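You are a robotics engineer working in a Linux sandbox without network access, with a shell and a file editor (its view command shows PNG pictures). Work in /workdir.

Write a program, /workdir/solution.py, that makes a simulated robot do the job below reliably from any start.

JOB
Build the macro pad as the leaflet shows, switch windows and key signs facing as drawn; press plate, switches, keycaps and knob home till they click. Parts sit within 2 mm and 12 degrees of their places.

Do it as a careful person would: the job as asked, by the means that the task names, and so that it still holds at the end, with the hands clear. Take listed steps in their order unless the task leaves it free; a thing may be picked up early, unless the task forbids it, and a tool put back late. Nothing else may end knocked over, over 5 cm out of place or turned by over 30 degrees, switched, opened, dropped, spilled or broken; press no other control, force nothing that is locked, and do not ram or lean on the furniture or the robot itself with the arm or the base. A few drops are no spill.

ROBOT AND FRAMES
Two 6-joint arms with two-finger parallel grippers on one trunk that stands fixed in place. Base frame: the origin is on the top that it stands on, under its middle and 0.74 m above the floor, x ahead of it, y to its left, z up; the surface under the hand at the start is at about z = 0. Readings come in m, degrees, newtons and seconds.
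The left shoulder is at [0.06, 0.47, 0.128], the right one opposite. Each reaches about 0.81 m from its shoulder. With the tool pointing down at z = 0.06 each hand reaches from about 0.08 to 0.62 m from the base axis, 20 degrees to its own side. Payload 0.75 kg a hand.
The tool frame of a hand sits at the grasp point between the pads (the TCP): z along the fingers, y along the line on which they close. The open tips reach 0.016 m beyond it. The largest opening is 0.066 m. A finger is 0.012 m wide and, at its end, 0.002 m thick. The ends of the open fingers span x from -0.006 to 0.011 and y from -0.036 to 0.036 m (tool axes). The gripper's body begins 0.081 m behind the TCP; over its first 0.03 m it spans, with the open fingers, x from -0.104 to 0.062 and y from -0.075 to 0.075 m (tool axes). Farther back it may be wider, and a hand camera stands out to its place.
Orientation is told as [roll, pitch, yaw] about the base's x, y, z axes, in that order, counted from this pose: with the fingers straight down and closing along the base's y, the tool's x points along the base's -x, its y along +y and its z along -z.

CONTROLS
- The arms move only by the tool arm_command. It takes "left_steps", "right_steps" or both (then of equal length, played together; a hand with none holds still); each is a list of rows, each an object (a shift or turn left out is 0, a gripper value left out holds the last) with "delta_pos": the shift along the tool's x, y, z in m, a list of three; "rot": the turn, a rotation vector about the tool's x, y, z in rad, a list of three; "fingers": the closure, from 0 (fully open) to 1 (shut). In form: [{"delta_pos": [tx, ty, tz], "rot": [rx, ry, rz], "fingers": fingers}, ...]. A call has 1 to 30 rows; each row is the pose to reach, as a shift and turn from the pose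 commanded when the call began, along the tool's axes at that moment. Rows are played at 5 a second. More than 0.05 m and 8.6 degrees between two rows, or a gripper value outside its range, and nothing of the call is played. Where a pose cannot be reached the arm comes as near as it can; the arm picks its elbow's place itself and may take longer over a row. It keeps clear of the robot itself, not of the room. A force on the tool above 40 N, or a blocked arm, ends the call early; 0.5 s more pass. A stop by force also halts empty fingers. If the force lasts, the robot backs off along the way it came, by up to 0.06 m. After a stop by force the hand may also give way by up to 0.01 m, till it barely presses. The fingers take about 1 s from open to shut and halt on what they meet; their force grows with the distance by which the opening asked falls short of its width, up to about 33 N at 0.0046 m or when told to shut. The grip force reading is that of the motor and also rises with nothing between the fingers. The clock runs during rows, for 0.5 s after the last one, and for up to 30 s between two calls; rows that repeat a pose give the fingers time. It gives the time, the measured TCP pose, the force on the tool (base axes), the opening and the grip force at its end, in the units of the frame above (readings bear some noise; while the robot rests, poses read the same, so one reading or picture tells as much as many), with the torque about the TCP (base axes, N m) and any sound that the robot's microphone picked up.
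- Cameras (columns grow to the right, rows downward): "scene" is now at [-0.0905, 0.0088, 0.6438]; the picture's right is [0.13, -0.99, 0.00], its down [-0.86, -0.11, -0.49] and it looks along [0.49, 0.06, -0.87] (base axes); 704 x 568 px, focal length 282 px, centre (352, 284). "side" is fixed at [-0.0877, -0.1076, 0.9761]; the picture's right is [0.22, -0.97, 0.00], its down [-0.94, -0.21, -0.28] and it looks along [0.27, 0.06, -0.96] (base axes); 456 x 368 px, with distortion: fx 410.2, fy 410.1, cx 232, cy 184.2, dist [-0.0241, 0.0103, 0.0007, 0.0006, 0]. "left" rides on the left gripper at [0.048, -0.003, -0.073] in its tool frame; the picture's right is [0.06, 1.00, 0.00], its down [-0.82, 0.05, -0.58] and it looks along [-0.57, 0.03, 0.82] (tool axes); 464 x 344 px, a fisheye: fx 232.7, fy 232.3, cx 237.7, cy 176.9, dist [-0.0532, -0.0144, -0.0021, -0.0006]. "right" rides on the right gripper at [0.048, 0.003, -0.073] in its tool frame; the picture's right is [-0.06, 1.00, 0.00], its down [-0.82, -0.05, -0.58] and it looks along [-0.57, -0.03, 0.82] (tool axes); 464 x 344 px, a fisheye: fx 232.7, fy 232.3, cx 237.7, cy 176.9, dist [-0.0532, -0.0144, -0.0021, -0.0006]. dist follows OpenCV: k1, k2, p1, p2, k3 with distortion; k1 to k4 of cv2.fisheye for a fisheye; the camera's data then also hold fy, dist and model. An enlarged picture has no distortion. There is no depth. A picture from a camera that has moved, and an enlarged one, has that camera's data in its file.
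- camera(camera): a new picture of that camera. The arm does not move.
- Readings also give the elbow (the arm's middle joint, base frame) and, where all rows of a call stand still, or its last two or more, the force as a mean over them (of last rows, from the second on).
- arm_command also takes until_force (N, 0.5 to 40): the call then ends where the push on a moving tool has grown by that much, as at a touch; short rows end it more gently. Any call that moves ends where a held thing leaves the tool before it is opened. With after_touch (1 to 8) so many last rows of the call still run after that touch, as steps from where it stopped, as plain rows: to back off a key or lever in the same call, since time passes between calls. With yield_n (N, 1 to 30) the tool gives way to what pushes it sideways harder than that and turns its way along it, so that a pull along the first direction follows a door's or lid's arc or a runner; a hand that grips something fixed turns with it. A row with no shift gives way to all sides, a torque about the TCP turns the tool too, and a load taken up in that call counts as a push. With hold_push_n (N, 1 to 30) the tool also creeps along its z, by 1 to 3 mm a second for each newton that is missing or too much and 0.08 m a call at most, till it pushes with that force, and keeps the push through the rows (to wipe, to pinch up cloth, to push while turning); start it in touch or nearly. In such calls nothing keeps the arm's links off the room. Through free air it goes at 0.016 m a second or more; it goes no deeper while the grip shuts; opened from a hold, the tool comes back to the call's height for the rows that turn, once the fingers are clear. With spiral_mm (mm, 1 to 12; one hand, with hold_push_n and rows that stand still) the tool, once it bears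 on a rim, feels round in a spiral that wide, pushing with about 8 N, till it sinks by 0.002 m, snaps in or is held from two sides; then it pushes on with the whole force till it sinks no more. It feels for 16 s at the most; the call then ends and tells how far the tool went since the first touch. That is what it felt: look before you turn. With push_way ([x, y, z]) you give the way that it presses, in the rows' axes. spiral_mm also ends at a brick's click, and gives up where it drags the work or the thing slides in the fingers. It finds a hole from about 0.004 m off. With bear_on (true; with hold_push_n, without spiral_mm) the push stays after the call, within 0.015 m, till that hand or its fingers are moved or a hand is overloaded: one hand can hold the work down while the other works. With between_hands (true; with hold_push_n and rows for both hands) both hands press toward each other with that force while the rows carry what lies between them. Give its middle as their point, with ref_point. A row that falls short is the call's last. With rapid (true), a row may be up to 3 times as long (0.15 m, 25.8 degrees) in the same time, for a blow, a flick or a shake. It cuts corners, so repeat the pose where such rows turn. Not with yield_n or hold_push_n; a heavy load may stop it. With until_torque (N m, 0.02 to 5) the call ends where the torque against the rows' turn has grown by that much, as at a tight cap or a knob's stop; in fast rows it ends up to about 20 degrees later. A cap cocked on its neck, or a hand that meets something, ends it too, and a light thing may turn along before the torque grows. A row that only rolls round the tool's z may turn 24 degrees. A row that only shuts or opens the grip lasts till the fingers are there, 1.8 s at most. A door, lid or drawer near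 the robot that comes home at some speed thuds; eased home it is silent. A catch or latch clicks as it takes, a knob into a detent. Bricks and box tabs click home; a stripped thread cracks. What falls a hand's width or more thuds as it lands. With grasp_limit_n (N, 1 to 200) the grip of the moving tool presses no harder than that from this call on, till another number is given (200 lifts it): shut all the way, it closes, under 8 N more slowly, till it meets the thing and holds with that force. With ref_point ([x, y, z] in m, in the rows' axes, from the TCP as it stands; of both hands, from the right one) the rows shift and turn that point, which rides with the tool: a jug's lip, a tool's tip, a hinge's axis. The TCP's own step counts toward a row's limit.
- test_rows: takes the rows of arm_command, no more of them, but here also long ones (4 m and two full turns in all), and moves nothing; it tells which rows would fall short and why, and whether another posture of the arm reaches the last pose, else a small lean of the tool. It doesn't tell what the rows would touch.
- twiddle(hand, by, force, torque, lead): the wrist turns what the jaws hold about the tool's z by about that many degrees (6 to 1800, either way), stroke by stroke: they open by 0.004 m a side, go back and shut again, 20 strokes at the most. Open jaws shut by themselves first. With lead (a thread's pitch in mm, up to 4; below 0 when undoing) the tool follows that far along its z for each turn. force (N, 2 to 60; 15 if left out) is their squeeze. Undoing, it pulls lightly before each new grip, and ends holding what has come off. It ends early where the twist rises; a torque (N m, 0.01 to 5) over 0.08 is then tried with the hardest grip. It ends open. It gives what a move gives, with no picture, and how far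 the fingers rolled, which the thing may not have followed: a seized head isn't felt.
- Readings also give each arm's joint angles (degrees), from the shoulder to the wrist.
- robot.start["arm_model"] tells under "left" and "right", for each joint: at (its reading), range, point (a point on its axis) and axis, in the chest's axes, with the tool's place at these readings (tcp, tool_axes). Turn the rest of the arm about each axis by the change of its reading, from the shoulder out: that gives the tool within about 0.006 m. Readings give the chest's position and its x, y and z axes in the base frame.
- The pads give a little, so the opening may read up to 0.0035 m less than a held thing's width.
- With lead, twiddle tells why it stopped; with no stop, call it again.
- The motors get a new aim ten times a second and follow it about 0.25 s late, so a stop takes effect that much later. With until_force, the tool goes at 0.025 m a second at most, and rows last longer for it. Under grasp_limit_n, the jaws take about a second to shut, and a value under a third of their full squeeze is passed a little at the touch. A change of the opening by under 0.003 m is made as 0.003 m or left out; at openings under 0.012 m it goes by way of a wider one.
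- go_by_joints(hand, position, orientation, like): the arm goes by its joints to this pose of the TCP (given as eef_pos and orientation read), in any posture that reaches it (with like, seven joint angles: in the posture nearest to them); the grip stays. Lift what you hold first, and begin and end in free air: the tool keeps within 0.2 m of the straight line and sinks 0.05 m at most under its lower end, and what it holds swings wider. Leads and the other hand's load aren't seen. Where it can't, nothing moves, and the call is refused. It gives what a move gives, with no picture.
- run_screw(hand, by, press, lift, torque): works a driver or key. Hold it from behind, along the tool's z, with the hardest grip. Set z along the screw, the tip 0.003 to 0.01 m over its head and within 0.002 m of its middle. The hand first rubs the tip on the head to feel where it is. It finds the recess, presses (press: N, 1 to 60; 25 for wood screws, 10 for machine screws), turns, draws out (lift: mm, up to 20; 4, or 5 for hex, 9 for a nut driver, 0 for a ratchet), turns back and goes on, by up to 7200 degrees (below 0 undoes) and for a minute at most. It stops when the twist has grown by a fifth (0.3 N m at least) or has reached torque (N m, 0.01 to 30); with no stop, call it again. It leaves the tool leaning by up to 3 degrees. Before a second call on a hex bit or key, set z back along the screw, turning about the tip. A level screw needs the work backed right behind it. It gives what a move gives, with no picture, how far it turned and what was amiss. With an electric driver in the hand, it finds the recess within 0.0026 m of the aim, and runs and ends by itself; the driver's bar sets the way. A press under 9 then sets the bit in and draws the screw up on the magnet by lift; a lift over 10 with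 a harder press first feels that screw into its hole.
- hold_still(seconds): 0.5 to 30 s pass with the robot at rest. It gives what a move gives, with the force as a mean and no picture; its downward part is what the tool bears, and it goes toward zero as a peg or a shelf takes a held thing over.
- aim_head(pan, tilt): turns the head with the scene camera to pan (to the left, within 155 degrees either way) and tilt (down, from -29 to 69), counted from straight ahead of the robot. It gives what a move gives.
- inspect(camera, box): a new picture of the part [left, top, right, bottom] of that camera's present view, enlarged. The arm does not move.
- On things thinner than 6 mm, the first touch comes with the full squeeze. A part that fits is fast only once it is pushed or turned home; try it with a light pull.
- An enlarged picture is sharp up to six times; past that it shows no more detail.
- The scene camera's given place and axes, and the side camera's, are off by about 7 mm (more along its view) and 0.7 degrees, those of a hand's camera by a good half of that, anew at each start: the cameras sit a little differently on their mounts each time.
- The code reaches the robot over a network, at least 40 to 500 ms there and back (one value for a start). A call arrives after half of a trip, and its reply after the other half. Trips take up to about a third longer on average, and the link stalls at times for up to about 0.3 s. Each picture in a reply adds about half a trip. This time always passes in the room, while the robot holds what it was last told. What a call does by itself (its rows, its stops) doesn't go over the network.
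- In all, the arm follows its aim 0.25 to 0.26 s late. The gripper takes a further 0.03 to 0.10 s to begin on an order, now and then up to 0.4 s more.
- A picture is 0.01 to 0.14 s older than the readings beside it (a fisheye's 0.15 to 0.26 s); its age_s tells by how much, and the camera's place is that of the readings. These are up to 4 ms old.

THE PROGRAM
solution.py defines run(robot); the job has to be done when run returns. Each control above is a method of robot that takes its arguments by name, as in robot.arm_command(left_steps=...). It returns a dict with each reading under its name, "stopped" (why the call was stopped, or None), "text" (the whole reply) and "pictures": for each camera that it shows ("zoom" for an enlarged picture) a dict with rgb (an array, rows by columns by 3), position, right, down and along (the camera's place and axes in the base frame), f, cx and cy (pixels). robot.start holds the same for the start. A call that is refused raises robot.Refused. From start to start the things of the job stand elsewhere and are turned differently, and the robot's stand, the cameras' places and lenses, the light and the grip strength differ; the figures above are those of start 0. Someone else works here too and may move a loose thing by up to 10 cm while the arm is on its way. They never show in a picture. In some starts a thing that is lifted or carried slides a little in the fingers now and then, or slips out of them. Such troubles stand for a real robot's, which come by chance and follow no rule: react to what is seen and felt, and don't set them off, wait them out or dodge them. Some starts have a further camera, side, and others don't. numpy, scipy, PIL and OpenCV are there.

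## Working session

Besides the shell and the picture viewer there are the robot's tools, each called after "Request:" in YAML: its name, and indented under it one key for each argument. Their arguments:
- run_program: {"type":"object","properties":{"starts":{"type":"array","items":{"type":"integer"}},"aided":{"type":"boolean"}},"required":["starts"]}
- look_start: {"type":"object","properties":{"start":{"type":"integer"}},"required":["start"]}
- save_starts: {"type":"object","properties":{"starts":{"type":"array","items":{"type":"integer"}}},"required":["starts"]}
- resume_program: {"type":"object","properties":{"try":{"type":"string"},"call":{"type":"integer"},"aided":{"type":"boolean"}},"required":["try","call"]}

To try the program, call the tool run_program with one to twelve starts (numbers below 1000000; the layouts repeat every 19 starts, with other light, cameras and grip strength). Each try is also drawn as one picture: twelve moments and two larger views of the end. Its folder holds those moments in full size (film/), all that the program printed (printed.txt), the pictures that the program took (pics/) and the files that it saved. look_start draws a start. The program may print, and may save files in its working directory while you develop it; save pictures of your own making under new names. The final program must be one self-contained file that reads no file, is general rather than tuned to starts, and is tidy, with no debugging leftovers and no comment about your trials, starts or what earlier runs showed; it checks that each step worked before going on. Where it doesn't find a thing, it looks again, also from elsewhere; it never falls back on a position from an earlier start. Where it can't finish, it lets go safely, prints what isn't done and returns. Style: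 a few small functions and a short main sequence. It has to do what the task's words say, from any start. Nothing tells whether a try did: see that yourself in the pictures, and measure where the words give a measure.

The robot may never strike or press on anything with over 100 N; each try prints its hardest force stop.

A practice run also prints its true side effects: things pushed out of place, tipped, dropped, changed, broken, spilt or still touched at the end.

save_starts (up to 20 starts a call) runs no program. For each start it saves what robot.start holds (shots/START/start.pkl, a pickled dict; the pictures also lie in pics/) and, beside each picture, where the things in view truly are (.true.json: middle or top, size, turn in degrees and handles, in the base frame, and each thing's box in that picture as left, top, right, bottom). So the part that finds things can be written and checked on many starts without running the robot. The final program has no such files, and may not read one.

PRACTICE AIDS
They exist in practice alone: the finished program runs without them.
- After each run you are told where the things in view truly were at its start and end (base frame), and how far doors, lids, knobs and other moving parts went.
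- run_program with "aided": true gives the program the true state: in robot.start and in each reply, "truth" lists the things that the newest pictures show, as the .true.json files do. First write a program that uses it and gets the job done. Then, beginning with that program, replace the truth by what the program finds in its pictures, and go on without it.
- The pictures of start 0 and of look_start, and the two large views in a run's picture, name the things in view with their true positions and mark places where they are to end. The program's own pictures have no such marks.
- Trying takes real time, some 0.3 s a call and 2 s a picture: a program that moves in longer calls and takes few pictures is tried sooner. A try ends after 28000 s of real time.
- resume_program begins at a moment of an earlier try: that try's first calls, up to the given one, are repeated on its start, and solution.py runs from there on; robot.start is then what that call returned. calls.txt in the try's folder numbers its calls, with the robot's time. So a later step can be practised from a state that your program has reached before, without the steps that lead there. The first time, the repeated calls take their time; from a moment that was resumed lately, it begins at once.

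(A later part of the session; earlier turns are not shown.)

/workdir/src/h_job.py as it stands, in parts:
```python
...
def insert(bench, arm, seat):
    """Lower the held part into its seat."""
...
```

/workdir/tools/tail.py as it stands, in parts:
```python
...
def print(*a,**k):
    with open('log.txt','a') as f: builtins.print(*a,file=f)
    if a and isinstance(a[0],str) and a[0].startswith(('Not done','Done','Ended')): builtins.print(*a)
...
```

Request:
run_program:
  starts: [111,112,113,114,115,116,117,118,119,120,121,122]
  aided: false

```text
start 111: the program ran to its end; ended at 1974 s after 1546 calls; force stops 1, the hardest at 42 N; side effects: none; picture: runs/051_start111/film.png
truly, at the start (base frame, m): green circuit board middle [0.205, 0.267, 0.023], turned 35.0 degrees; brass switch plate middle [0.35, 0.245, 0.018], turned -90.0 degrees; red pad switch middle [0.344, 0.055, 0.019], turned -46.0 degrees; red pad switch middle [0.375, -0.162, 0.019], turned -57.0 degrees; red pad switch middle [0.348, 0.0, 0.019], turned 146.0 degrees; red pad switch middle [0.4, -0.295, 0.008], turned -112.0 degrees; blue pad switch middle [0.437, 0.049, 0.009], turned 49.0 degrees; blue pad switch middle [0.418, 0.092, 0.019], turned 24.0 degrees; blue pad switch middle [0.353, 0.101, 0.019], turned -180.0 degrees; blue pad switch middle [0.375, -0.207, 0.018], turned -94.0 degrees; white pad keycap middle [0.092, -0.112, 0.006], turned -166.0 degrees; green pad keycap middle [0.234, 0.044, 0.016], turned 166.0 degrees; teal pad keycap middle [0.137, -0.245, 0.006], turned -121.0 degrees; purple pad keycap middle [0.204, 0.144, 0.016], turned 26.0 degrees; red pad keycap middle [0.219, -0.271, 0.006], turned -132.0 degrees; yellow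 pad keycap middle [0.211, -0.01, 0.016], turned -141.0 degrees
truly, at the end (base frame, m): green circuit board middle [0.289, 0.05, 0.033], turned -90.0 degrees; brass switch plate middle [0.289, 0.05, 0.028], turned -90.0 degrees; red pad switch middle [0.28, 0.093, 0.03], turned -90.0 degrees; red pad switch middle [0.28, 0.055, 0.03], turned -90.0 degrees; red pad switch middle [0.28, 0.112, 0.03], turned -89.0 degrees; red pad switch middle [0.28, 0.074, 0.03], turned -90.0 degrees; blue pad switch middle [0.299, 0.007, 0.03], turned -90.0 degrees; blue pad switch middle [0.28, 0.026, 0.03], turned -90.0 degrees; blue pad switch middle [0.28, 0.007, 0.03], turned -90.0 degrees; blue pad switch middle [0.28, -0.012, 0.03], turned -90.0 degrees; white pad keycap middle [0.28, 0.112, 0.041], turned -91.0 degrees; green pad keycap middle [0.28, 0.093, 0.041], turned -90.0 degrees; teal pad keycap middle [0.28, 0.074, 0.041], turned -90.0 degrees; purple pad keycap middle [0.28, 0.055, 0.041], turned -90.0 degrees; red pad keycap middle [0.28, 0.026, 0.041], turned -90.0 degrees; yellow pad keycap middle [0.28, 0.007, 0.041], turned -90.0 degrees
red switch: it is too far off for this hand to press
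teal cap: it is too far off for this hand to press

start 112: the program ran to its end; ended at 1847 s after 1273 calls; force stops 0; side effects: none; picture: runs/051_start112/film.png
truly, at the start (base frame, m): green circuit board middle [0.089, 0.223, 0.021], turned 177.0 degrees; brass switch plate middle [0.25, 0.245, 0.018], turned -90.0 degrees; red pad switch middle [0.314, -0.029, 0.019], turned 171.0 degrees; red pad switch middle [0.228, -0.152, 0.019], turned -167.0 degrees; red pad switch middle [0.269, -0.055, 0.018], turned 132.0 degrees; red pad switch middle [0.293, -0.175, 0.024], turned 91.0 degrees; blue pad switch middle [0.332, 0.034, 0.009], turned 75.0 degrees; blue pad switch middle [0.249, -0.122, 0.021], turned -90.0 degrees; blue pad switch middle [0.335, 0.108, 0.009], turned 24.0 degrees; blue pad switch middle [0.248, -0.249, 0.008], turned 180.0 degrees; white pad keycap middle [0.118, 0.02, 0.016], turned -134.0 degrees; green pad keycap middle [0.09, -0.042, 0.016], turned -143.0 degrees; teal pad keycap middle [0.072, -0.26, 0.006], turned 15.0 degrees; purple pad keycap middle [0.193, 0.206, 0.016], turned -26.0 degrees; red pad keycap middle [0.12, -0.296, 0.006], turned 137.0 degrees; yellow pad keycap middle [0.102, 0.091, 0.016], turned 39.0 degrees
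truly, at the end (base frame, m): green circuit board middle [0.189, 0.051, 0.033], turned -90.0 degrees; brass switch plate middle [0.19, 0.05, 0.028], turned -90.0 degrees; red pad switch middle [0.18, 0.112, 0.03], turned -90.0 degrees; red pad switch middle [0.18, 0.093, 0.03], turned -90.0 degrees; red pad switch middle [0.18, 0.074, 0.03], turned -90.0 degrees; red pad switch middle [0.18, 0.055, 0.03], turned -90.0 degrees; blue pad switch middle [0.18, 0.026, 0.03], turned -90.0 degrees; blue pad switch middle [0.18, -0.012, 0.03], turned -90.0 degrees; blue pad switch middle [0.199, 0.007, 0.03], turned -90.0 degrees; blue pad switch middle [0.18, 0.007, 0.03], turned -90.0 degrees; white pad keycap middle [0.18, 0.112, 0.041], turned -90.0 degrees; green pad keycap middle [0.18, 0.093, 0.041], turned -90.0 degrees; teal pad keycap middle [0.18, 0.074, 0.041], turned -90.0 degrees; purple pad keycap middle [0.18, 0.055, 0.041], turned -90.0 degrees; red pad keycap middle [0.18, 0.026, 0.041], turned -90.0 degrees; yellow pad keycap middle [0.18, 0.007, 0.041], turned -90.0 degrees

start 113: the program ran to its end; ended at 2105 s after 1468 calls; force stops 1, the hardest at 43 N; side effects: none; picture: runs/051_start113/film.png
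truly, at the start (base frame, m): green circuit board middle [0.226, 0.229, 0.025], turned -14.0 degrees; brass switch plate middle [0.35, 0.245, 0.018], turned -90.0 degrees; red pad switch middle [0.433, -0.043, 0.009], turned -60.0 degrees; red pad switch middle [0.44, -0.135, 0.009], turned 100.0 degrees; red pad switch middle [0.374, -0.078, 0.018], turned 173.0 degrees; red pad switch middle [0.432, -0.24, 0.008], turned 0.0 degrees; blue pad switch middle [0.368, 0.025, 0.019], turned -106.0 degrees; blue pad switch middle [0.343, -0.048, 0.018], turned -88.0 degrees; blue pad switch middle [0.415, 0.04, 0.019], turned -114.0 degrees; blue pad switch middle [0.327, -0.239, 0.019], turned 139.0 degrees; white pad keycap middle [0.272, -0.166, 0.016], turned -67.0 degrees; green pad keycap middle [0.116, -0.04, 0.006], turned -101.0 degrees; teal pad keycap middle [0.051, -0.208, 0.006], turned 100.0 degrees; purple pad keycap middle [0.228, 0.017, 0.016], turned 10.0 degrees; red pad keycap middle [0.202, -0.311, 0.006], turned -113.0 degrees; yellow pad keycap middle [0.201, -0.134, 0.016], turned 146.0 degrees
truly, at the end (base frame, m): green circuit board middle [0.289, 0.05, 0.033], turned -90.0 degrees; brass switch plate middle [0.29, 0.05, 0.028], turned -90.0 degrees; red pad switch middle [0.28, 0.074, 0.03], turned -90.0 degrees; red pad switch middle [0.28, 0.112, 0.03], turned -90.0 degrees; red pad switch middle [0.28, 0.055, 0.03], turned -90.0 degrees; red pad switch middle [0.28, 0.093, 0.03], turned -90.0 degrees; blue pad switch middle [0.28, 0.007, 0.03], turned -90.0 degrees; blue pad switch middle [0.299, 0.007, 0.03], turned -90.0 degrees; blue pad switch middle [0.28, -0.012, 0.03], turned -89.0 degrees; blue pad switch middle [0.28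, 0.026, 0.03], turned -90.0 degrees; white pad keycap middle [0.28, 0.112, 0.041], turned -90.0 degrees; green pad keycap middle [0.28, 0.093, 0.041], turned -90.0 degrees; teal pad keycap middle [0.28, 0.074, 0.041], turned -90.0 degrees; purple pad keycap middle [0.28, 0.055, 0.041], turned -90.0 degrees; red pad keycap middle [0.28, 0.026, 0.041], turned -91.0 degrees; yellow pad keycap middle [0.28, 0.007, 0.041], turned -89.0 degrees
red switch: it is too far off for this hand to press
red switch: it is too far off for this hand to press
red switch: something is in the fingers' way
blue switch: something is in the fingers' way
white cap: it is too far off for this hand to press
teal cap: stopped (right hand): the held thing left the tool; the commanded pose is now the measured one
knob: the hand does not get there

start 114: the program ran to its end; ended at 2171 s after 1494 calls; force stops 2, the hardest at 41 N; side effects: none; picture: runs/051_start114/film.png
truly, at the start (base frame, m): green circuit board middle [0.156, 0.258, 0.023], turned 112.0 degrees; brass switch plate middle [0.3, 0.195, 0.018], turned -90.0 degrees; red pad switch middle [0.388, 0.081, 0.007], turned 179.0 degrees; red pad switch middle [0.304, -0.082, 0.019], turned -60.0 degrees; red pad switch middle [0.329, -0.151, 0.018], turned -150.0 degrees; red pad switch middle [0.386, -0.21, 0.008], turned 122.0 degrees; blue pad switch middle [0.362, -0.088, 0.019], turned 176.0 degrees; blue pad switch middle [0.28, -0.199, 0.018], turned 88.0 degrees; blue pad switch middle [0.362, -0.201, 0.019], turned -164.0 degrees; blue pad switch middle [0.299, -0.26, 0.021], turned -90.0 degrees; white pad keycap middle [0.226, -0.226, 0.016], turned -61.0 degrees; green pad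 keycap middle [0.073, -0.126, 0.006], turned -41.0 degrees; teal pad keycap middle [0.235, -0.331, 0.006], turned -178.0 degrees; purple pad keycap middle [0.106, -0.231, 0.006], turned -118.0 degrees; red pad keycap middle [0.199, -0.332, 0.006], turned -97.0 degrees; yellow pad keycap middle [0.118, -0.025, 0.006], turned -68.0 degrees
truly, at the end (base frame, m): green circuit board middle [0.24, 0.001, 0.033], turned -90.0 degrees; brass switch plate middle [0.24, 0.001, 0.028], turned -90.0 degrees; red pad switch middle [0.23, 0.024, 0.03], turned -90.0 degrees; red pad switch middle [0.23, 0.062, 0.03], turned -90.0 degrees; red pad switch middle [0.23, 0.043, 0.03], turned -90.0 degrees; red pad switch middle [0.23, 0.005, 0.03], turned -90.0 degrees; blue pad switch middle [0.23, -0.023, 0.03], turned -90.0 degrees; blue pad switch middle [0.23, -0.042, 0.03], turned -90.0 degrees; blue pad switch middle [0.23, -0.061, 0.03], turned -90.0 degrees; blue pad switch middle [0.249, -0.042, 0.03], turned -90.0 degrees; white pad keycap middle [0.23, 0.062, 0.041], turned -90.0 degrees; green pad keycap middle [0.23, 0.043, 0.041], turned -90.0 degrees; teal pad keycap middle [0.23, 0.024, 0.041], turned -90.0 degrees; purple pad keycap middle [0.23, 0.005, 0.041], turned -89.0 degrees; red pad keycap middle [0.23, -0.023, 0.041], turned -90.0 degrees; yellow pad keycap middle [0.23, -0.042, 0.041], turned -90.0 degrees
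blue switch: stopped (right hand): the held thing left the tool; the commanded pose is now the measured one
pink cap: it has not clicked

start 115: the program ran to its end; ended at 2344 s after 1424 calls; force stops 1, the hardest at 40 N; side effects: none; picture: runs/051_start115/film.png
truly, at the start (base frame, m): green circuit board middle [0.178, 0.251, 0.02], turned -161.0 degrees; brass switch plate middle [0.35, 0.245, 0.018], turned -90.0 degrees; red pad switch middle [0.361, 0.052, 0.019], turned -53.0 degrees; red pad switch middle [0.434, 0.133, 0.009], turned -47.0 degrees; red pad switch middle [0.41, -0.068, 0.019], turned -98.0 degrees; red pad switch middle [0.405, -0.308, 0.008], turned 7.0 degrees; blue pad switch middle [0.41, -0.105, 0.019], turned 162.0 degrees; blue pad switch middle [0.334, -0.063, 0.019], turned 62.0 degrees; blue pad switch middle [0.378, -0.043, 0.019], turned 152.0 degrees; blue pad switch middle [0.321, -0.172, 0.017], turned -10.0 degrees; white pad keycap middle [0.222, 0.097, 0.016], turned -90.0 degrees; green pad keycap middle [0.17, -0.143, 0.006], turned -78.0 degrees; teal pad keycap middle [0.162, -0.286, 0.006], turned -145.0 degrees; purple pad keycap middle [0.122, -0.094, 0.006], turned -178.0 degrees; red pad keycap middle [0.301, -0.298, 0.006], turned -131.0 degrees; yellow pad keycap middle [0.21, -0.19, 0.016], turned -159.0 degrees
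truly, at the end (base frame, m): green circuit board middle [0.29, 0.05, 0.033], turned -90.0 degrees; brass switch plate middle [0.29, 0.05, 0.028], turned -90.0 degrees; red pad switch middle [0.28, 0.112, 0.03], turned -90.0 degrees; red pad switch middle [0.28, 0.093, 0.03], turned -90.0 degrees; red pad switch middle [0.28, 0.055, 0.03], turned -90.0 degrees; red pad switch middle [0.28, 0.074, 0.03], turned -89.0 degrees; blue pad switch middle [0.281, -0.012, 0.03], turned -90.0 degrees; blue pad switch middle [0.281, 0.007, 0.03], turned -89.0 degrees; blue pad switch middle [0.281, 0.026, 0.03], turned -90.0 degrees; blue pad switch middle [0.3, 0.007, 0.03], turned -90.0 degrees; white pad keycap middle [0.28, 0.112, 0.041], turned -90.0 degrees; green pad keycap middle [0.28, 0.093, 0.041], turned -90.0 degrees; teal pad keycap middle [0.28, 0.074, 0.041], turned -88.0 degrees; purple pad keycap middle [0.28, 0.055, 0.041], turned -90.0 degrees; red pad keycap middle [0.281, 0.026, 0.041], turned -90.0 degrees; yellow pad keycap middle [0.281, 0.007, 0.041], turned -88.0 degrees
red switch: the hand does not get there
yellow cap: it has not clicked
pink cap: it is not where it was seen

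start 116: the program ran to its end; ended at 2397 s after 1647 calls; force stops 2, the hardest at 42 N; side effects: none; picture: runs/051_start116/film.png
truly, at the start (base frame, m): green circuit board middle [0.178, 0.259, 0.021], turned -18.0 degrees; brass switch plate middle [0.3, 0.245, 0.018], turned -90.0 degrees; red pad switch middle [0.38, -0.129, 0.007], turned 3.0 degrees; red pad switch middle [0.385, 0.094, 0.009], turned -67.0 degrees; red pad switch middle [0.315, -0.131, 0.019], turned -15.0 degrees; red pad switch middle [0.289, -0.262, 0.008], turned -4.0 degrees; blue pad switch middle [0.343, 0.142, 0.019], turned 77.0 degrees; blue pad switch middle [0.387, -0.145, 0.008], turned 93.0 degrees; blue pad switch middle [0.356, 0.053, 0.019], turned 79.0 degrees; blue pad switch middle [0.417, -0.205, 0.007], turned 45.0 degrees; white pad keycap middle [0.042, -0.083, 0.006], turned -83.0 degrees; green pad keycap middle [0.143, -0.143, 0.016], turned 158.0 degrees; teal pad keycap middle [0.22, -0.294, 0.006], turned 84.0 degrees; purple pad keycap middle [0.179, 0.022, 0.016], turned -100.0 degrees; red pad keycap middle [0.108, -0.239, 0.006], turned -170.0 degrees; yellow pad keycap middle [0.063, -0.143, 0.006], turned 59.0 degrees
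truly, at the end (base frame, m): green circuit board middle [0.24, 0.051, 0.033], turned -90.0 degrees; brass switch plate middle [0.24, 0.051, 0.028], turned -90.0 degrees; red pad switch middle [0.23, 0.074, 0.03], turned -90.0 degrees; red pad switch middle [0.23, 0.113, 0.03], turned -90.0 degrees; red pad switch middle [0.23, 0.055, 0.03], turned -90.0 degrees; red pad switch middle [0.23, 0.093, 0.03], turned -90.0 degrees; blue pad switch middle [0.23, 0.027, 0.03], turned -90.0 degrees; blue pad switch middle [0.23, 0.008, 0.03], turned -90.0 degrees; blue pad switch middle [0.23, -0.011, 0.03], turned -90.0 degrees; blue pad switch middle [0.249, 0.008, 0.03], turned -90.0 degrees; white pad keycap middle [0.23, 0.113, 0.041], turned -90.0 degrees; green pad keycap middle [0.23, 0.093, 0.041], turned -90.0 degrees; teal pad keycap middle [0.23, 0.074, 0.041], turned -89.0 degrees; purple pad keycap middle [0.23, 0.055, 0.041], turned -90.0 degrees; red pad keycap middle [0.23, 0.027, 0.041], turned -90.0 degrees; yellow pad keycap middle [0.23, 0.008, 0.041], turned -90.0 degrees
red switch: it does not go in
blue switch: it cannot be gripped the right way
green cap: it is too far off for this hand to press
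green cap: it has not clicked

start 117: the program ran to its end; ended at 1863 s after 1249 calls; force stops 0; side effects: none; picture: runs/051_start117/film.png
truly, at the start (base frame, m): green circuit board middle [0.145, 0.184, 0.021], turned -174.0 degrees; brass switch plate middle [0.3, 0.195, 0.018], turned -90.0 degrees; red pad switch middle [0.383, 0.008, 0.009], turned 61.0 degrees; red pad switch middle [0.364, -0.111, 0.019], turned -164.0 degrees; red pad switch middle [0.417, -0.157, 0.008], turned 151.0 degrees; red pad switch middle [0.38, -0.292, 0.009], turned 179.0 degrees; blue pad switch middle [0.316, -0.13, 0.019], turned -90.0 degrees; blue pad switch middle [0.331, 0.036, 0.019], turned 50.0 degrees; blue pad switch middle [0.316, -0.039, 0.019], turned 141.0 degrees; blue pad switch middle [0.268, -0.235, 0.019], turned 2.0 degrees; white pad keycap middle [0.145, -0.162, 0.016], turned -19.0 degrees; green pad keycap middle [0.225, -0.185, 0.016], turned -153.0 degrees; teal pad keycap middle [0.107, -0.267, 0.006], turned -90.0 degrees; purple pad keycap middle [0.109, -0.115, 0.006], turned -135.0 degrees; red pad keycap middle [0.224, -0.258, 0.016], turned 144.0 degrees; yellow pad keycap middle [-0.005, -0.074, 0.006], turned 40.0 degrees
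truly, at the end (base frame, m): green circuit board middle [0.24, -0.001, 0.033], turned -90.0 degrees; brass switch plate middle [0.24, 0.0, 0.028], turned -90.0 degrees; red pad switch middle [0.23, 0.043, 0.03], turned -90.0 degrees; red pad switch middle [0.23, 0.062, 0.03], turned -89.0 degrees; red pad switch middle [0.231, 0.004, 0.03], turned -90.0 degrees; red pad switch middle [0.23, 0.024, 0.03], turned -90.0 degrees; blue pad switch middle [0.25, -0.043, 0.03], turned -90.0 degrees; blue pad switch middle [0.231, -0.062, 0.03], turned -90.0 degrees; blue pad switch middle [0.231, -0.024, 0.03], turned -90.0 degrees; blue pad switch middle [0.231, -0.043, 0.03], turned -90.0 degrees; white pad keycap middle [0.23, 0.062, 0.041], turned -87.0 degrees; green pad keycap middle [0.23, 0.043, 0.041], turned -90.0 degrees; teal pad keycap middle [0.23, 0.024, 0.041], turned -90.0 degrees; purple pad keycap middle [0.231, 0.004, 0.041], turned -90.0 degrees; red pad keycap middle [0.231, -0.024, 0.041], turned -90.0 degrees; yellow pad keycap middle [0.231, -0.043, 0.041], turned -90.0 degrees
red switch: it is not seen in the fingers
purple cap: stopped (right hand): the held thing left the tool; the commanded pose is now the measured one
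yellow cap: stopped (left hand): the held thing left the tool; the commanded pose is now the measured one

start 118: the program ran to its end; ended at 2975 s after 1888 calls; force stops 0; side effects: none; picture: runs/051_start118/film.png
truly, at the start (base frame, m): green circuit board middle [0.184, 0.246, 0.021], turned 13.0 degrees; brass switch plate middle [0.35, 0.295, 0.018], turned -90.0 degrees; red pad switch middle [0.374, 0.008, 0.019], turned -147.0 degrees; red pad switch middle [0.323, -0.04, 0.018], turned 109.0 degrees; red pad switch middle [0.367, 0.139, 0.019], turned 57.0 degrees; red pad switch middle [0.374, -0.151, 0.017], turned 99.0 degrees; blue pad switch middle [0.437, 0.021, 0.009], turned -147.0 degrees; blue pad switch middle [0.436, -0.047, 0.008], turned 156.0 degrees; blue pad switch middle [0.454, -0.05, 0.007], turned -22.0 degrees; blue pad switch middle [0.367, -0.127, 0.017], turned 92.0 degrees; white pad keycap middle [0.161, -0.132, 0.006], turned -170.0 degrees; green pad keycap middle [0.241, -0.119, 0.016], turned 98.0 degrees; teal pad keycap middle [0.291, -0.176, 0.016], turned 41.0 degrees; purple pad keycap middle [0.291, -0.137, 0.016], turned 143.0 degrees; red pad keycap middle [0.199, -0.238, 0.006], turned 160.0 degrees; yellow pad keycap middle [0.129, 0.028, 0.006], turned -89.0 degrees
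truly, at the end (base frame, m): green circuit board middle [0.289, 0.101, 0.033], turned -90.0 degrees; brass switch plate middle [0.29, 0.101, 0.028], turned -90.0 degrees; red pad switch middle [0.28, 0.144, 0.03], turned -90.0 degrees; red pad switch middle [0.28, 0.125, 0.03], turned -90.0 degrees; red pad switch middle [0.28, 0.163, 0.03], turned -90.0 degrees; red pad switch middle [0.28, 0.106, 0.03], turned -90.0 degrees; blue pad switch middle [0.28, 0.058, 0.03], turned -90.0 degrees; blue pad switch middle [0.28, 0.077, 0.03], turned -90.0 degrees; blue pad switch middle [0.28, 0.039, 0.03], turned -90.0 degrees; blue pad switch middle [0.299, 0.058, 0.03], turned -90.0 degrees; white pad keycap middle [0.28, 0.163, 0.041], turned -90.0 degrees; green pad keycap middle [0.28, 0.144, 0.041], turned -90.0 degrees; teal pad keycap middle [0.28, 0.125, 0.041], turned -90.0 degrees; purple pad keycap middle [0.28, 0.106, 0.041], turned -90.0 degrees; red pad keycap middle [0.28, 0.077, 0.041], turned -90.0 degrees; yellow pad keycap middle [0.28, 0.058, 0.041], turned -90.0 degrees
red switch: it does not go in
red switch: it is not where it was seen
red switch: it is not where it was seen
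white cap: it is not where it was seen
white cap: it is not where it was seen
teal cap: the hand does not get there
purple cap: it is too far off for this hand to press
red cap: it is too far off for this hand to press
pink cap: stopped (left hand): the held thing left the tool; the commanded pose is now the measured one

start 119: the program ran to its end; ended at 2288 s after 1553 calls; force stops 1, the hardest at 40 N; side effects: none; picture: runs/051_start119/film.png
truly, at the start (base frame, m): green circuit board middle [0.16, 0.21, 0.016], turned -76.0 degrees; brass switch plate middle [0.35, 0.195, 0.018], turned -90.0 degrees; red pad switch middle [0.412, -0.053, 0.019], turned -25.0 degrees; red pad switch middle [0.374, -0.061, 0.019], turned -97.0 degrees; red pad switch middle [0.377, 0.091, 0.019], turned 64.0 degrees; red pad switch middle [0.323, -0.141, 0.019], turned -54.0 degrees; blue pad switch middle [0.437, -0.115, 0.008], turned -18.0 degrees; blue pad switch middle [0.361, -0.093, 0.019], turned -107.0 degrees; blue pad switch middle [0.434, 0.096, 0.007], turned -128.0 degrees; blue pad switch middle [0.335, -0.226, 0.018], turned -122.0 degrees; white pad keycap middle [0.212, -0.102, 0.016], turned -57.0 degrees; green pad keycap middle [0.181, -0.186, 0.01], turned 1.0 degrees; teal pad keycap middle [0.235, -0.348, 0.006], turned 19.0 degrees; purple pad keycap middle [0.054, -0.112, 0.006], turned 95.0 degrees; red pad keycap middle [0.143, -0.277, 0.006], turned -35.0 degrees; yellow pad keycap middle [0.202, 0.009, 0.016], turned 81.0 degrees
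truly, at the end (base frame, m): green circuit board middle [0.29, 0.0, 0.033], turned -90.0 degrees; brass switch plate middle [0.29, 0.0, 0.028], turned -90.0 degrees; red pad switch middle [0.281, 0.042, 0.03], turned -90.0 degrees; red pad switch middle [0.281, 0.004, 0.03], turned -90.0 degrees; red pad switch middle [0.281, 0.062, 0.03], turned -90.0 degrees; red pad switch middle [0.281, 0.023, 0.03], turned -90.0 degrees; blue pad switch middle [0.281, -0.062, 0.03], turned -90.0 degrees; blue pad switch middle [0.281, -0.024, 0.03], turned -90.0 degrees; blue pad switch middle [0.281, -0.043, 0.03], turned -90.0 degrees; blue pad switch middle [0.3, -0.043, 0.03], turned -90.0 degrees; white pad keycap middle [0.281, 0.062, 0.041], turned -90.0 degrees; green pad keycap middle [0.281, 0.042, 0.041], turned -92.0 degrees; teal pad keycap middle [0.281, 0.023, 0.041], turned -89.0 degrees; purple pad keycap middle [0.281, 0.004, 0.041], turned -90.0 degrees; red pad keycap middle [0.281, -0.024, 0.041], turned -90.0 degrees; yellow pad keycap middle [0.281, -0.043, 0.041], turned -90.0 degrees
blue switch: it has shifted in the fingers
white cap: stopped (right hand): the held thing left the tool; the commanded pose is now the measured one
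white cap: it has shifted in the fingers
yellow cap: it has not clicked

start 120: the program ran to its end; ended at 2200 s after 1500 calls; force stops 0; side effects: none; picture: runs/051_start120/film.png
truly, at the start (base frame, m): green circuit board middle [0.257, 0.332, 0.028], turned 22.0 degrees; brass switch plate middle [0.35, 0.295, 0.018], turned -90.0 degrees; red pad switch middle [0.329, -0.03, 0.019], turned -108.0 degrees; red pad switch middle [0.431, 0.114, 0.008], turned -82.0 degrees; red pad switch middle [0.393, -0.116, 0.021], turned -90.0 degrees; red pad switch middle [0.456, -0.144, 0.008], turned -113.0 degrees; blue pad switch middle [0.356, 0.032, 0.019], turned 47.0 degrees; blue pad switch middle [0.349, -0.072, 0.021], turned -90.0 degrees; blue pad switch middle [0.396, -0.003, 0.019], turned -72.0 degrees; blue pad switch middle [0.305, -0.111, 0.019], turned 123.0 degrees; white pad keycap middle [0.115, -0.141, 0.006], turned 136.0 degrees; green pad keycap middle [0.24, -0.061, 0.016], turned -1.0 degrees; teal pad keycap middle [0.172, -0.221, 0.006], turned 174.0 degrees; purple pad keycap middle [0.212, 0.048, 0.016], turned -92.0 degrees; red pad keycap middle [0.267, -0.219, 0.006], turned 180.0 degrees; yellow pad keycap middle [0.209, 0.17, 0.016], turned 7.0 degrees
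truly, at the end (base frame, m): green circuit board middle [0.289, 0.1, 0.033], turned -90.0 degrees; brass switch plate middle [0.289, 0.1, 0.028], turned -90.0 degrees; red pad switch middle [0.28, 0.162, 0.03], turned -90.0 degrees; red pad switch middle [0.28, 0.105, 0.03], turned -90.0 degrees; red pad switch middle [0.28, 0.143, 0.03], turned -90.0 degrees; red pad switch middle [0.28, 0.124, 0.03], turned -90.0 degrees; blue pad switch middle [0.28, 0.038, 0.03], turned -90.0 degrees; blue pad switch middle [0.299, 0.057, 0.03], turned -90.0 degrees; blue pad switch middle [0.28, 0.076, 0.03], turned -90.0 degrees; blue pad switch middle [0.28, 0.057, 0.03], turned -90.0 degrees; white pad keycap middle [0.28, 0.162, 0.041], turned -90.0 degrees; green pad keycap middle [0.28, 0.143, 0.041], turned -90.0 degrees; teal pad keycap middle [0.28, 0.124, 0.041], turned -89.0 degrees; purple pad keycap middle [0.28, 0.105, 0.041], turned -90.0 degrees; red pad keycap middle [0.28, 0.076, 0.041], turned -90.0 degrees; yellow pad keycap middle [0.28, 0.057, 0.041], turned -90.0 degrees
white cap: something is in the fingers' way
teal cap: it is too far off for this hand to press
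red cap: the hand does not get there
knob: it is not where it was seen

start 121: the program ran to its end; ended at 2292 s after 1335 calls; force stops 0; side effects: none; picture: runs/051_start121/film.png
truly, at the start (base frame, m): green circuit board middle [0.205, 0.258, 0.023], turned -33.0 degrees; brass switch plate middle [0.35, 0.245, 0.018], turned -90.0 degrees; red pad switch middle [0.348, -0.019, 0.019], turned 140.0 degrees; red pad switch middle [0.43, -0.122, 0.008], turned 39.0 degrees; red pad switch middle [0.373, 0.079, 0.019], turned -134.0 degrees; red pad switch middle [0.399, -0.276, 0.008], turned -91.0 degrees; blue pad switch middle [0.382, -0.124, 0.018], turned 93.0 degrees; blue pad switch middle [0.433, -0.159, 0.009], turned 28.0 degrees; blue pad switch middle [0.401, -0.035, 0.019], turned -164.0 degrees; blue pad switch middle [0.299, -0.283, 0.008], turned -168.0 degrees; white pad keycap middle [0.052, -0.119, 0.006], turned 24.0 degrees; green pad keycap middle [0.204, -0.156, 0.016], turned -8.0 degrees; teal pad keycap middle [0.194, -0.328, 0.006], turned 47.0 degrees; purple pad keycap middle [0.209, 0.127, 0.016], turned 4.0 degrees; red pad keycap middle [0.244, -0.221, 0.016], turned 162.0 degrees; yellow pad keycap middle [0.198, 0.084, 0.016], turned 79.0 degrees
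truly, at the end (base frame, m): green circuit board middle [0.289, 0.051, 0.033], turned -90.0 degrees; brass switch plate middle [0.29, 0.05, 0.028], turned -90.0 degrees; red pad switch middle [0.28, 0.093, 0.03], turned -90.0 degrees; red pad switch middle [0.28, 0.055, 0.03], turned -89.0 degrees; red pad switch middle [0.28, 0.112, 0.03], turned -90.0 degrees; red pad switch middle [0.28, 0.074, 0.03], turned -89.0 degrees; blue pad switch middle [0.3, 0.007, 0.03], turned -89.0 degrees; blue pad switch middle [0.281, 0.007, 0.03], turned -89.0 degrees; blue pad switch middle [0.28, 0.026, 0.03], turned -90.0 degrees; blue pad switch middle [0.281, -0.012, 0.03], turned -89.0 degrees; white pad keycap middle [0.28, 0.112, 0.041], turned -90.0 degrees; green pad keycap middle [0.28, 0.093, 0.041], turned -90.0 degrees; teal pad keycap middle [0.28, 0.074, 0.041], turned -90.0 degrees; purple pad keycap middle [0.28, 0.055, 0.041], turned -88.0 degrees; red pad keycap middle [0.28, 0.026, 0.041], turned -90.0 degrees; yellow pad keycap middle [0.281, 0.007, 0.041], turned -89.0 degrees
blue switch: it is not where it was seen
teal cap: it is too far off for this hand to press

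start 122: the program ran to its end; ended at 2534 s after 1692 calls; force stops 1, the hardest at 41 N; side effects: none; picture: runs/051_start122/film.png
truly, at the start (base frame, m): green circuit board middle [0.243, 0.217, 0.026], turned 29.0 degrees; brass switch plate middle [0.35, 0.245, 0.018], turned -90.0 degrees; red pad switch middle [0.453, -0.116, 0.007], turned -128.0 degrees; red pad switch middle [0.418, 0.048, 0.019], turned -23.0 degrees; red pad switch middle [0.35, 0.048, 0.019], turned 174.0 degrees; red pad switch middle [0.366, -0.206, 0.018], turned -164.0 degrees; blue pad switch middle [0.453, 0.111, 0.007], turned -132.0 degrees; blue pad switch middle [0.411, -0.019, 0.019], turned -23.0 degrees; blue pad switch middle [0.387, -0.05, 0.018], turned -163.0 degrees; blue pad switch middle [0.311, -0.179, 0.019], turned 173.0 degrees; white pad keycap middle [0.212, 0.11, 0.016], turned -37.0 degrees; green pad keycap middle [0.107, -0.014, 0.006], turned -34.0 degrees; teal pad keycap middle [0.26, -0.238, 0.016], turned 178.0 degrees; purple pad keycap middle [0.132, -0.083, 0.006], turned 83.0 degrees; red pad keycap middle [0.086, -0.204, 0.006], turned 153.0 degrees; yellow pad keycap middle [0.159, 0.036, 0.006], turned -7.0 degrees
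truly, at the end (base frame, m): green circuit board middle [0.29, 0.051, 0.033], turned -90.0 degrees; brass switch plate middle [0.29, 0.051, 0.028], turned -90.0 degrees; red pad switch middle [0.28, 0.055, 0.03], turned -90.0 degrees; red pad switch middle [0.28, 0.112, 0.03], turned -90.0 degrees; red pad switch middle [0.28, 0.074, 0.03], turned -90.0 degrees; blue pad switch middle [0.3, 0.008, 0.03], turned -90.0 degrees; blue pad switch middle [0.28, 0.027, 0.03], turned -90.0 degrees; blue pad switch middle [0.281, -0.011, 0.03], turned -90.0 degrees; blue pad switch middle [0.281, 0.008, 0.03], turned -89.0 degrees; white pad keycap middle [0.28, 0.112, 0.041], turned -90.0 degrees; green pad keycap middle [0.28, 0.093, 0.041], turned -90.0 degrees; teal pad keycap middle [0.28, 0.074, 0.041], turned -90.0 degrees; purple pad keycap middle [0.28, 0.055, 0.041], turned -90.0 degrees; red pad keycap middle [0.28, 0.027, 0.041], turned -90.0 degrees; yellow pad keycap middle [0.281, 0.008, 0.041], turned -89.0 degrees; orange pad keycap middle [0.281, -0.011, 0.041], turned -90.0 degrees
blue switch: it is not where it was seen
teal cap: it is too far off for this hand to press
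red cap: it has not clicked
yellow cap: the hand does not get there
```

```bash
cd /workdir/runs/051_start111; ls; ls film; ls pics | tail -5; cat printed.txt; tail -5 calls.txt; python3 -c "
from PIL import Image; import glob
for f in sorted(glob.glob('film/*'))+['film.png']: print(f, Image.open(f).size)"
```

```text
calls.txt
film
film.png
pics
printed.txt
solution.py
00_0s.png
01_70s.png
02_105s.png
03_183s.png
04_302s.png
05_473s.png
06_653s.png
07_905s.png
08_1125s.png
09_1382s.png
10_1616s.png
11_1974s.png
955_zoom.png
976_zoom.json
976_zoom.png
997_zoom.json
997_zoom.png
red switch: it is too far off for this hand to press
teal cap: it is too far off for this hand to press
1542 1969.3 s arm_command
1543 1970.3 s go_by_joints
1544 1971.3 s go_by_joints
1545 1972.2 s go_by_joints
1546 1974.5 s go_by_joints
film/00_0s.png (640, 400)
film/01_70s.png (640, 400)
film/02_105s.png (640, 400)
film/03_183s.png (640, 400)
film/04_302s.png (640, 400)
film/05_473s.png (640, 400)
film/06_653s.png (640, 400)
film/07_905s.png (640, 400)
film/08_1125s.png (640, 400)
film/09_1382s.png (640, 400)
film/10_1616s.png (640, 400)
film/11_1974s.png (640, 400)
film.png (1280, 1000)
```

View /workdir/runs/051_start122/film.png

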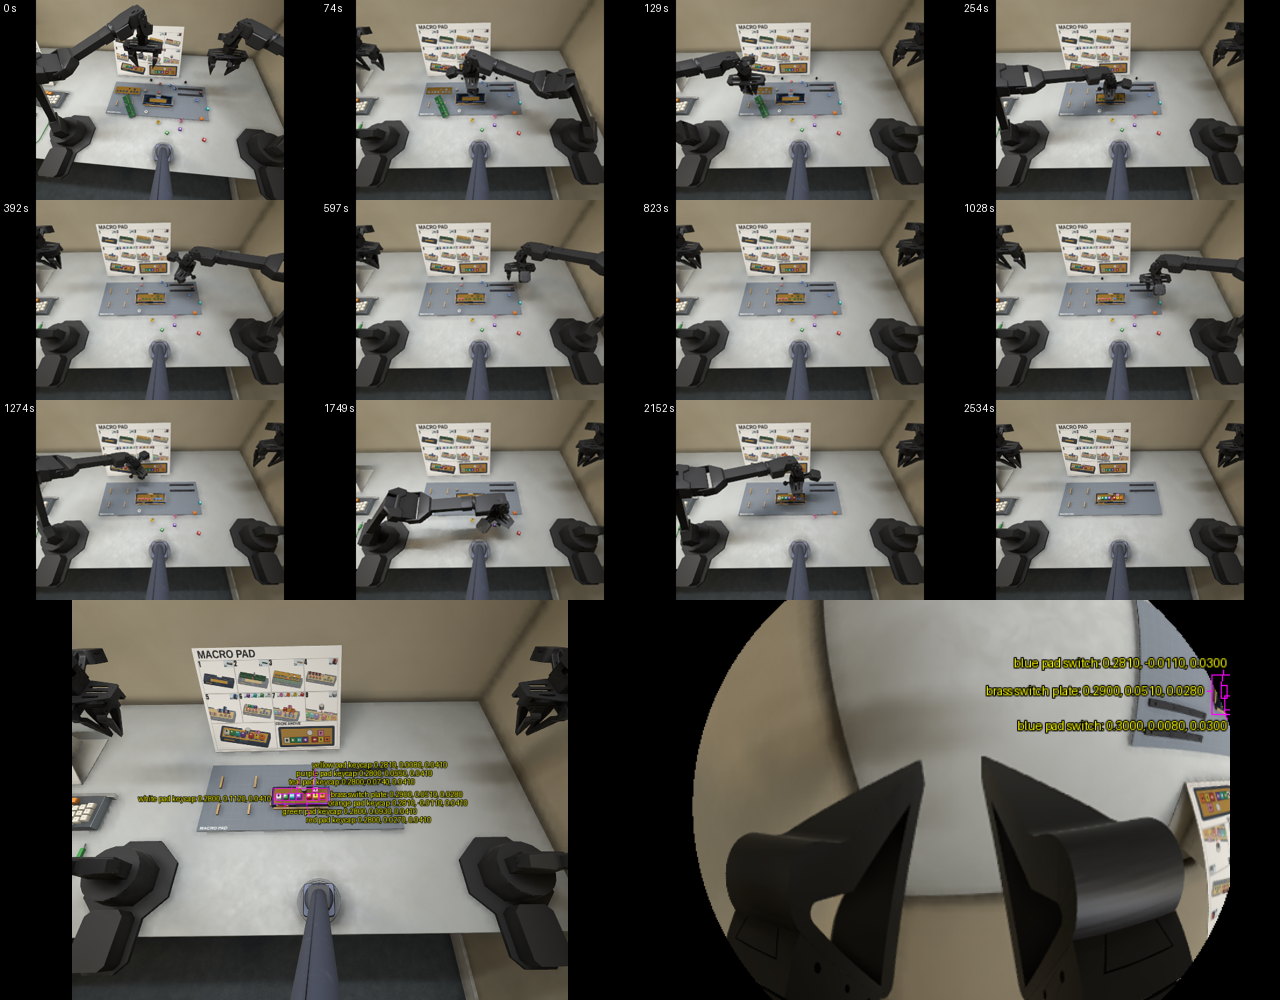

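```bash
cd /workdir; cat > /tmp/l1.py <<'EOF'
import sys,glob,os,re; sys.path.insert(0,'/workdir/tools')
from PIL import Image, ImageDraw
run=sys.argv[1]; k=int(sys.argv[2]); sel=sys.argv[3:]
ims=[]
for s in sel:
    d=f'/workdir/runs/{run}_start{s}'
    fs=sorted(glob.glob(d+'/pics/*_zoom.png'),key=lambda f:int(os.path.basename(f).split('_')[0]))
    f=fs[-k]; im=Image.open(f).convert('RGB'); print(s,len(fs),os.path.basename(f),im.size,open(d+'/calls.txt').read().strip().split('\n')[-1])
    im=im.resize((600,int(600*im.size[1]/im.size[0]))); ImageDraw.Draw(im).text((5,5),f'{s} {os.path.basename(f)}',fill=(255,255,0)); ims.append(im)
w,h=600,max(i.size[1] for i in ims); n=3
M=Image.new('RGB',(w*n,h*((len(ims)+n-1)//n)))
for i,im in enumerate(ims): M.paste(im,(w*(i%n),h*(i//n)))
M.save('/tmp/a.png')
EOF
python3 /tmp/l1.py 051 1 111 112 113 114 115 116
```

```text
111 153 1576_zoom.png (464, 464) 1546 1974.5 s go_by_joints
112 168 1314_zoom.png (464, 464) 1273 1846.5 s go_by_joints
113 204 1520_zoom.png (464, 464) 1466 2105.0 s go_by_joints
114 189 1544_zoom.png (464, 464) 1494 2170.5 s go_by_joints
115 170 1488_zoom.png (464, 464) 1422 2344.0 s go_by_joints
116 197 1702_zoom.png (464, 464) 1646 2396.5 s go_by_joints
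```

View /tmp/a.png

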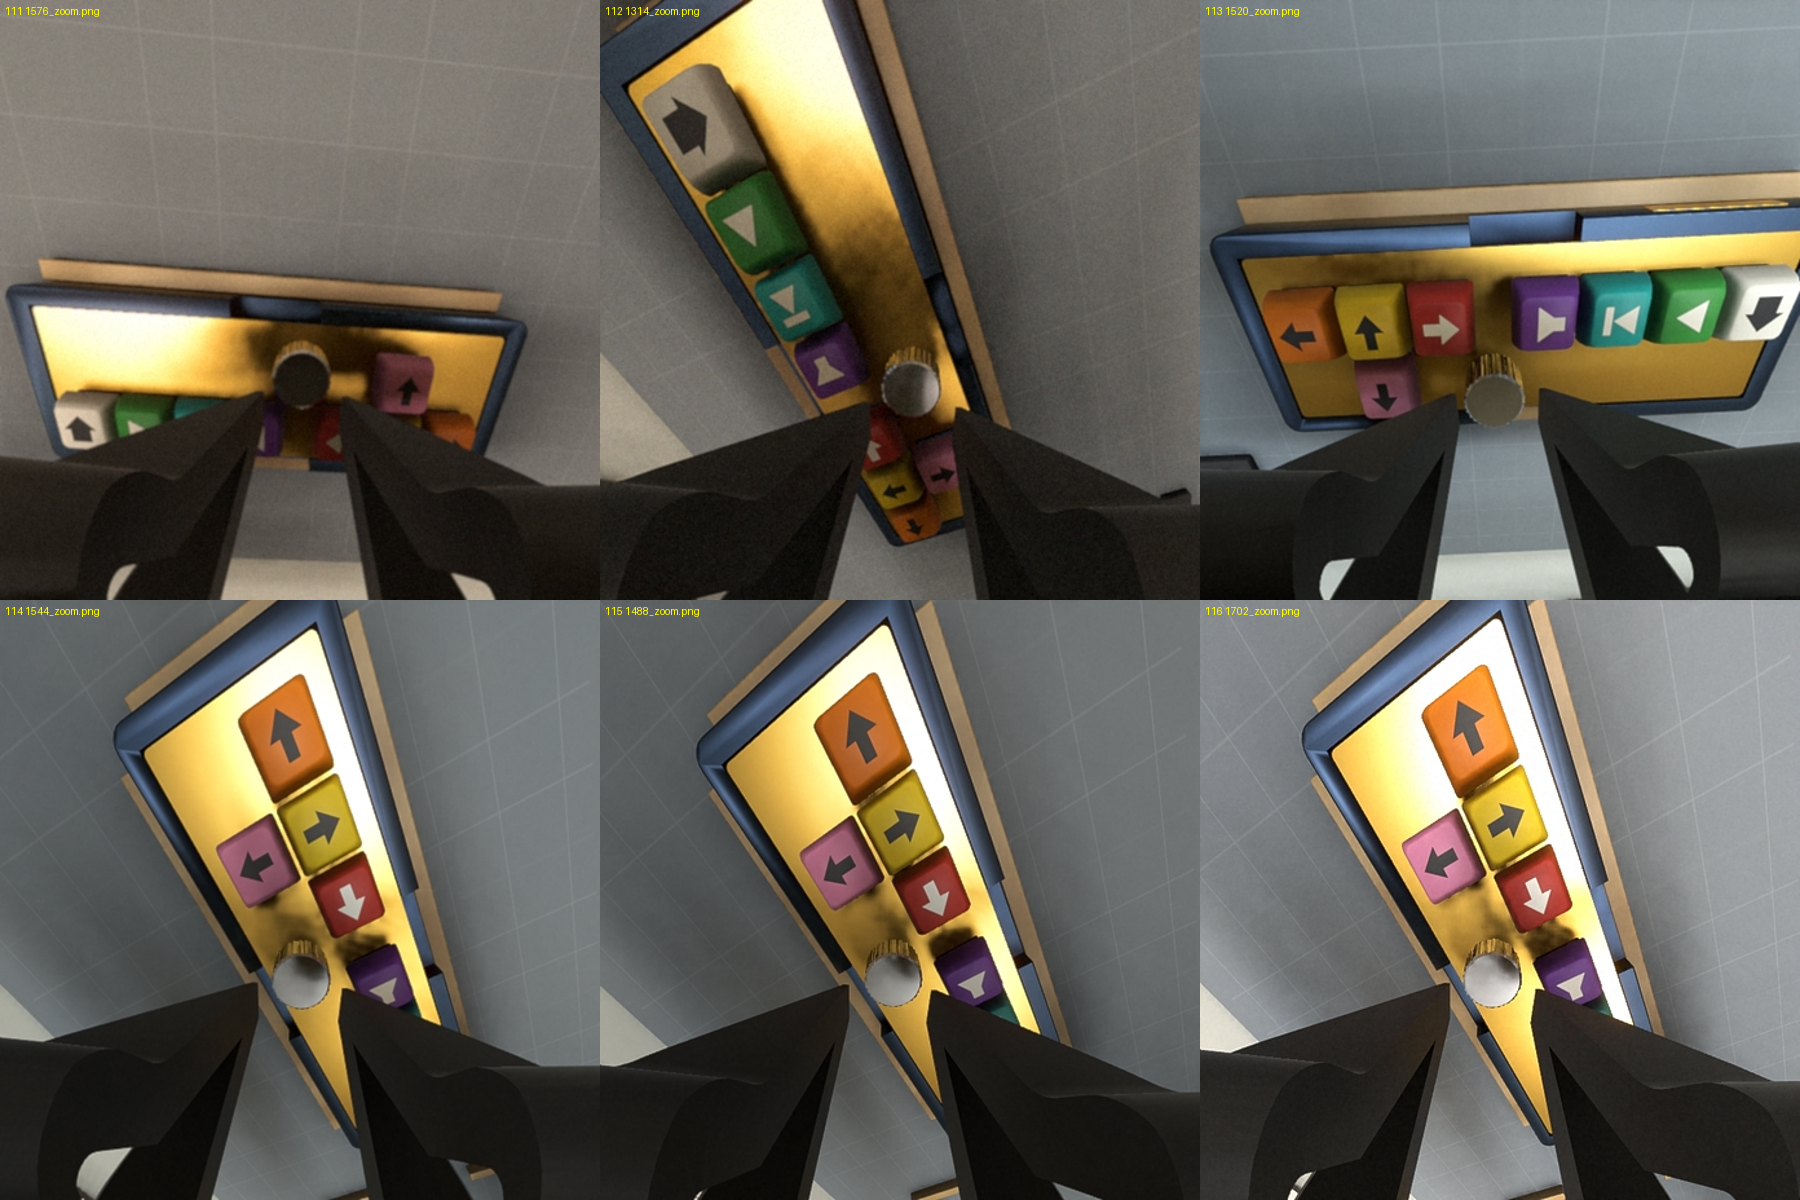

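```bash
cd /workdir; python3 /tmp/l1.py 051 1 117 118 119 120 121 122; cp /tmp/a.png /tmp/b.png; python3 - <<'EOF'
import glob,os
from PIL import Image, ImageDraw
d='/workdir/runs/051_start111'
fs=sorted(glob.glob(d+'/pics/*_zoom.png'),key=lambda f:int(os.path.basename(f).split('_')[0]))[-12:]
M=Image.new('RGB',(4*400,3*400))
for i,f in enumerate(fs):
    im=Image.open(f).convert('RGB').resize((400,400)); ImageDraw.Draw(im).text((5,5),os.path.basename(f),fill=(255,255,0)); M.paste(im,(400*(i%4),400*(i//4)))
M.save('/tmp/c.png')
EOF
```

```text
117 178 1299_zoom.png (464, 464) 1248 1862.4 s go_by_joints
118 265 1944_zoom.png (464, 464) 1887 2974.6 s go_by_joints
119 211 1617_zoom.png (464, 464) 1552 2287.7 s go_by_joints
120 176 1554_zoom.png (464, 464) 1498 2200.2 s go_by_joints
121 163 1391_zoom.png (464, 464) 1334 2292.3 s go_by_joints
122 189 1759_zoom.png (464, 464) 1691 2534.2 s go_by_joints
```

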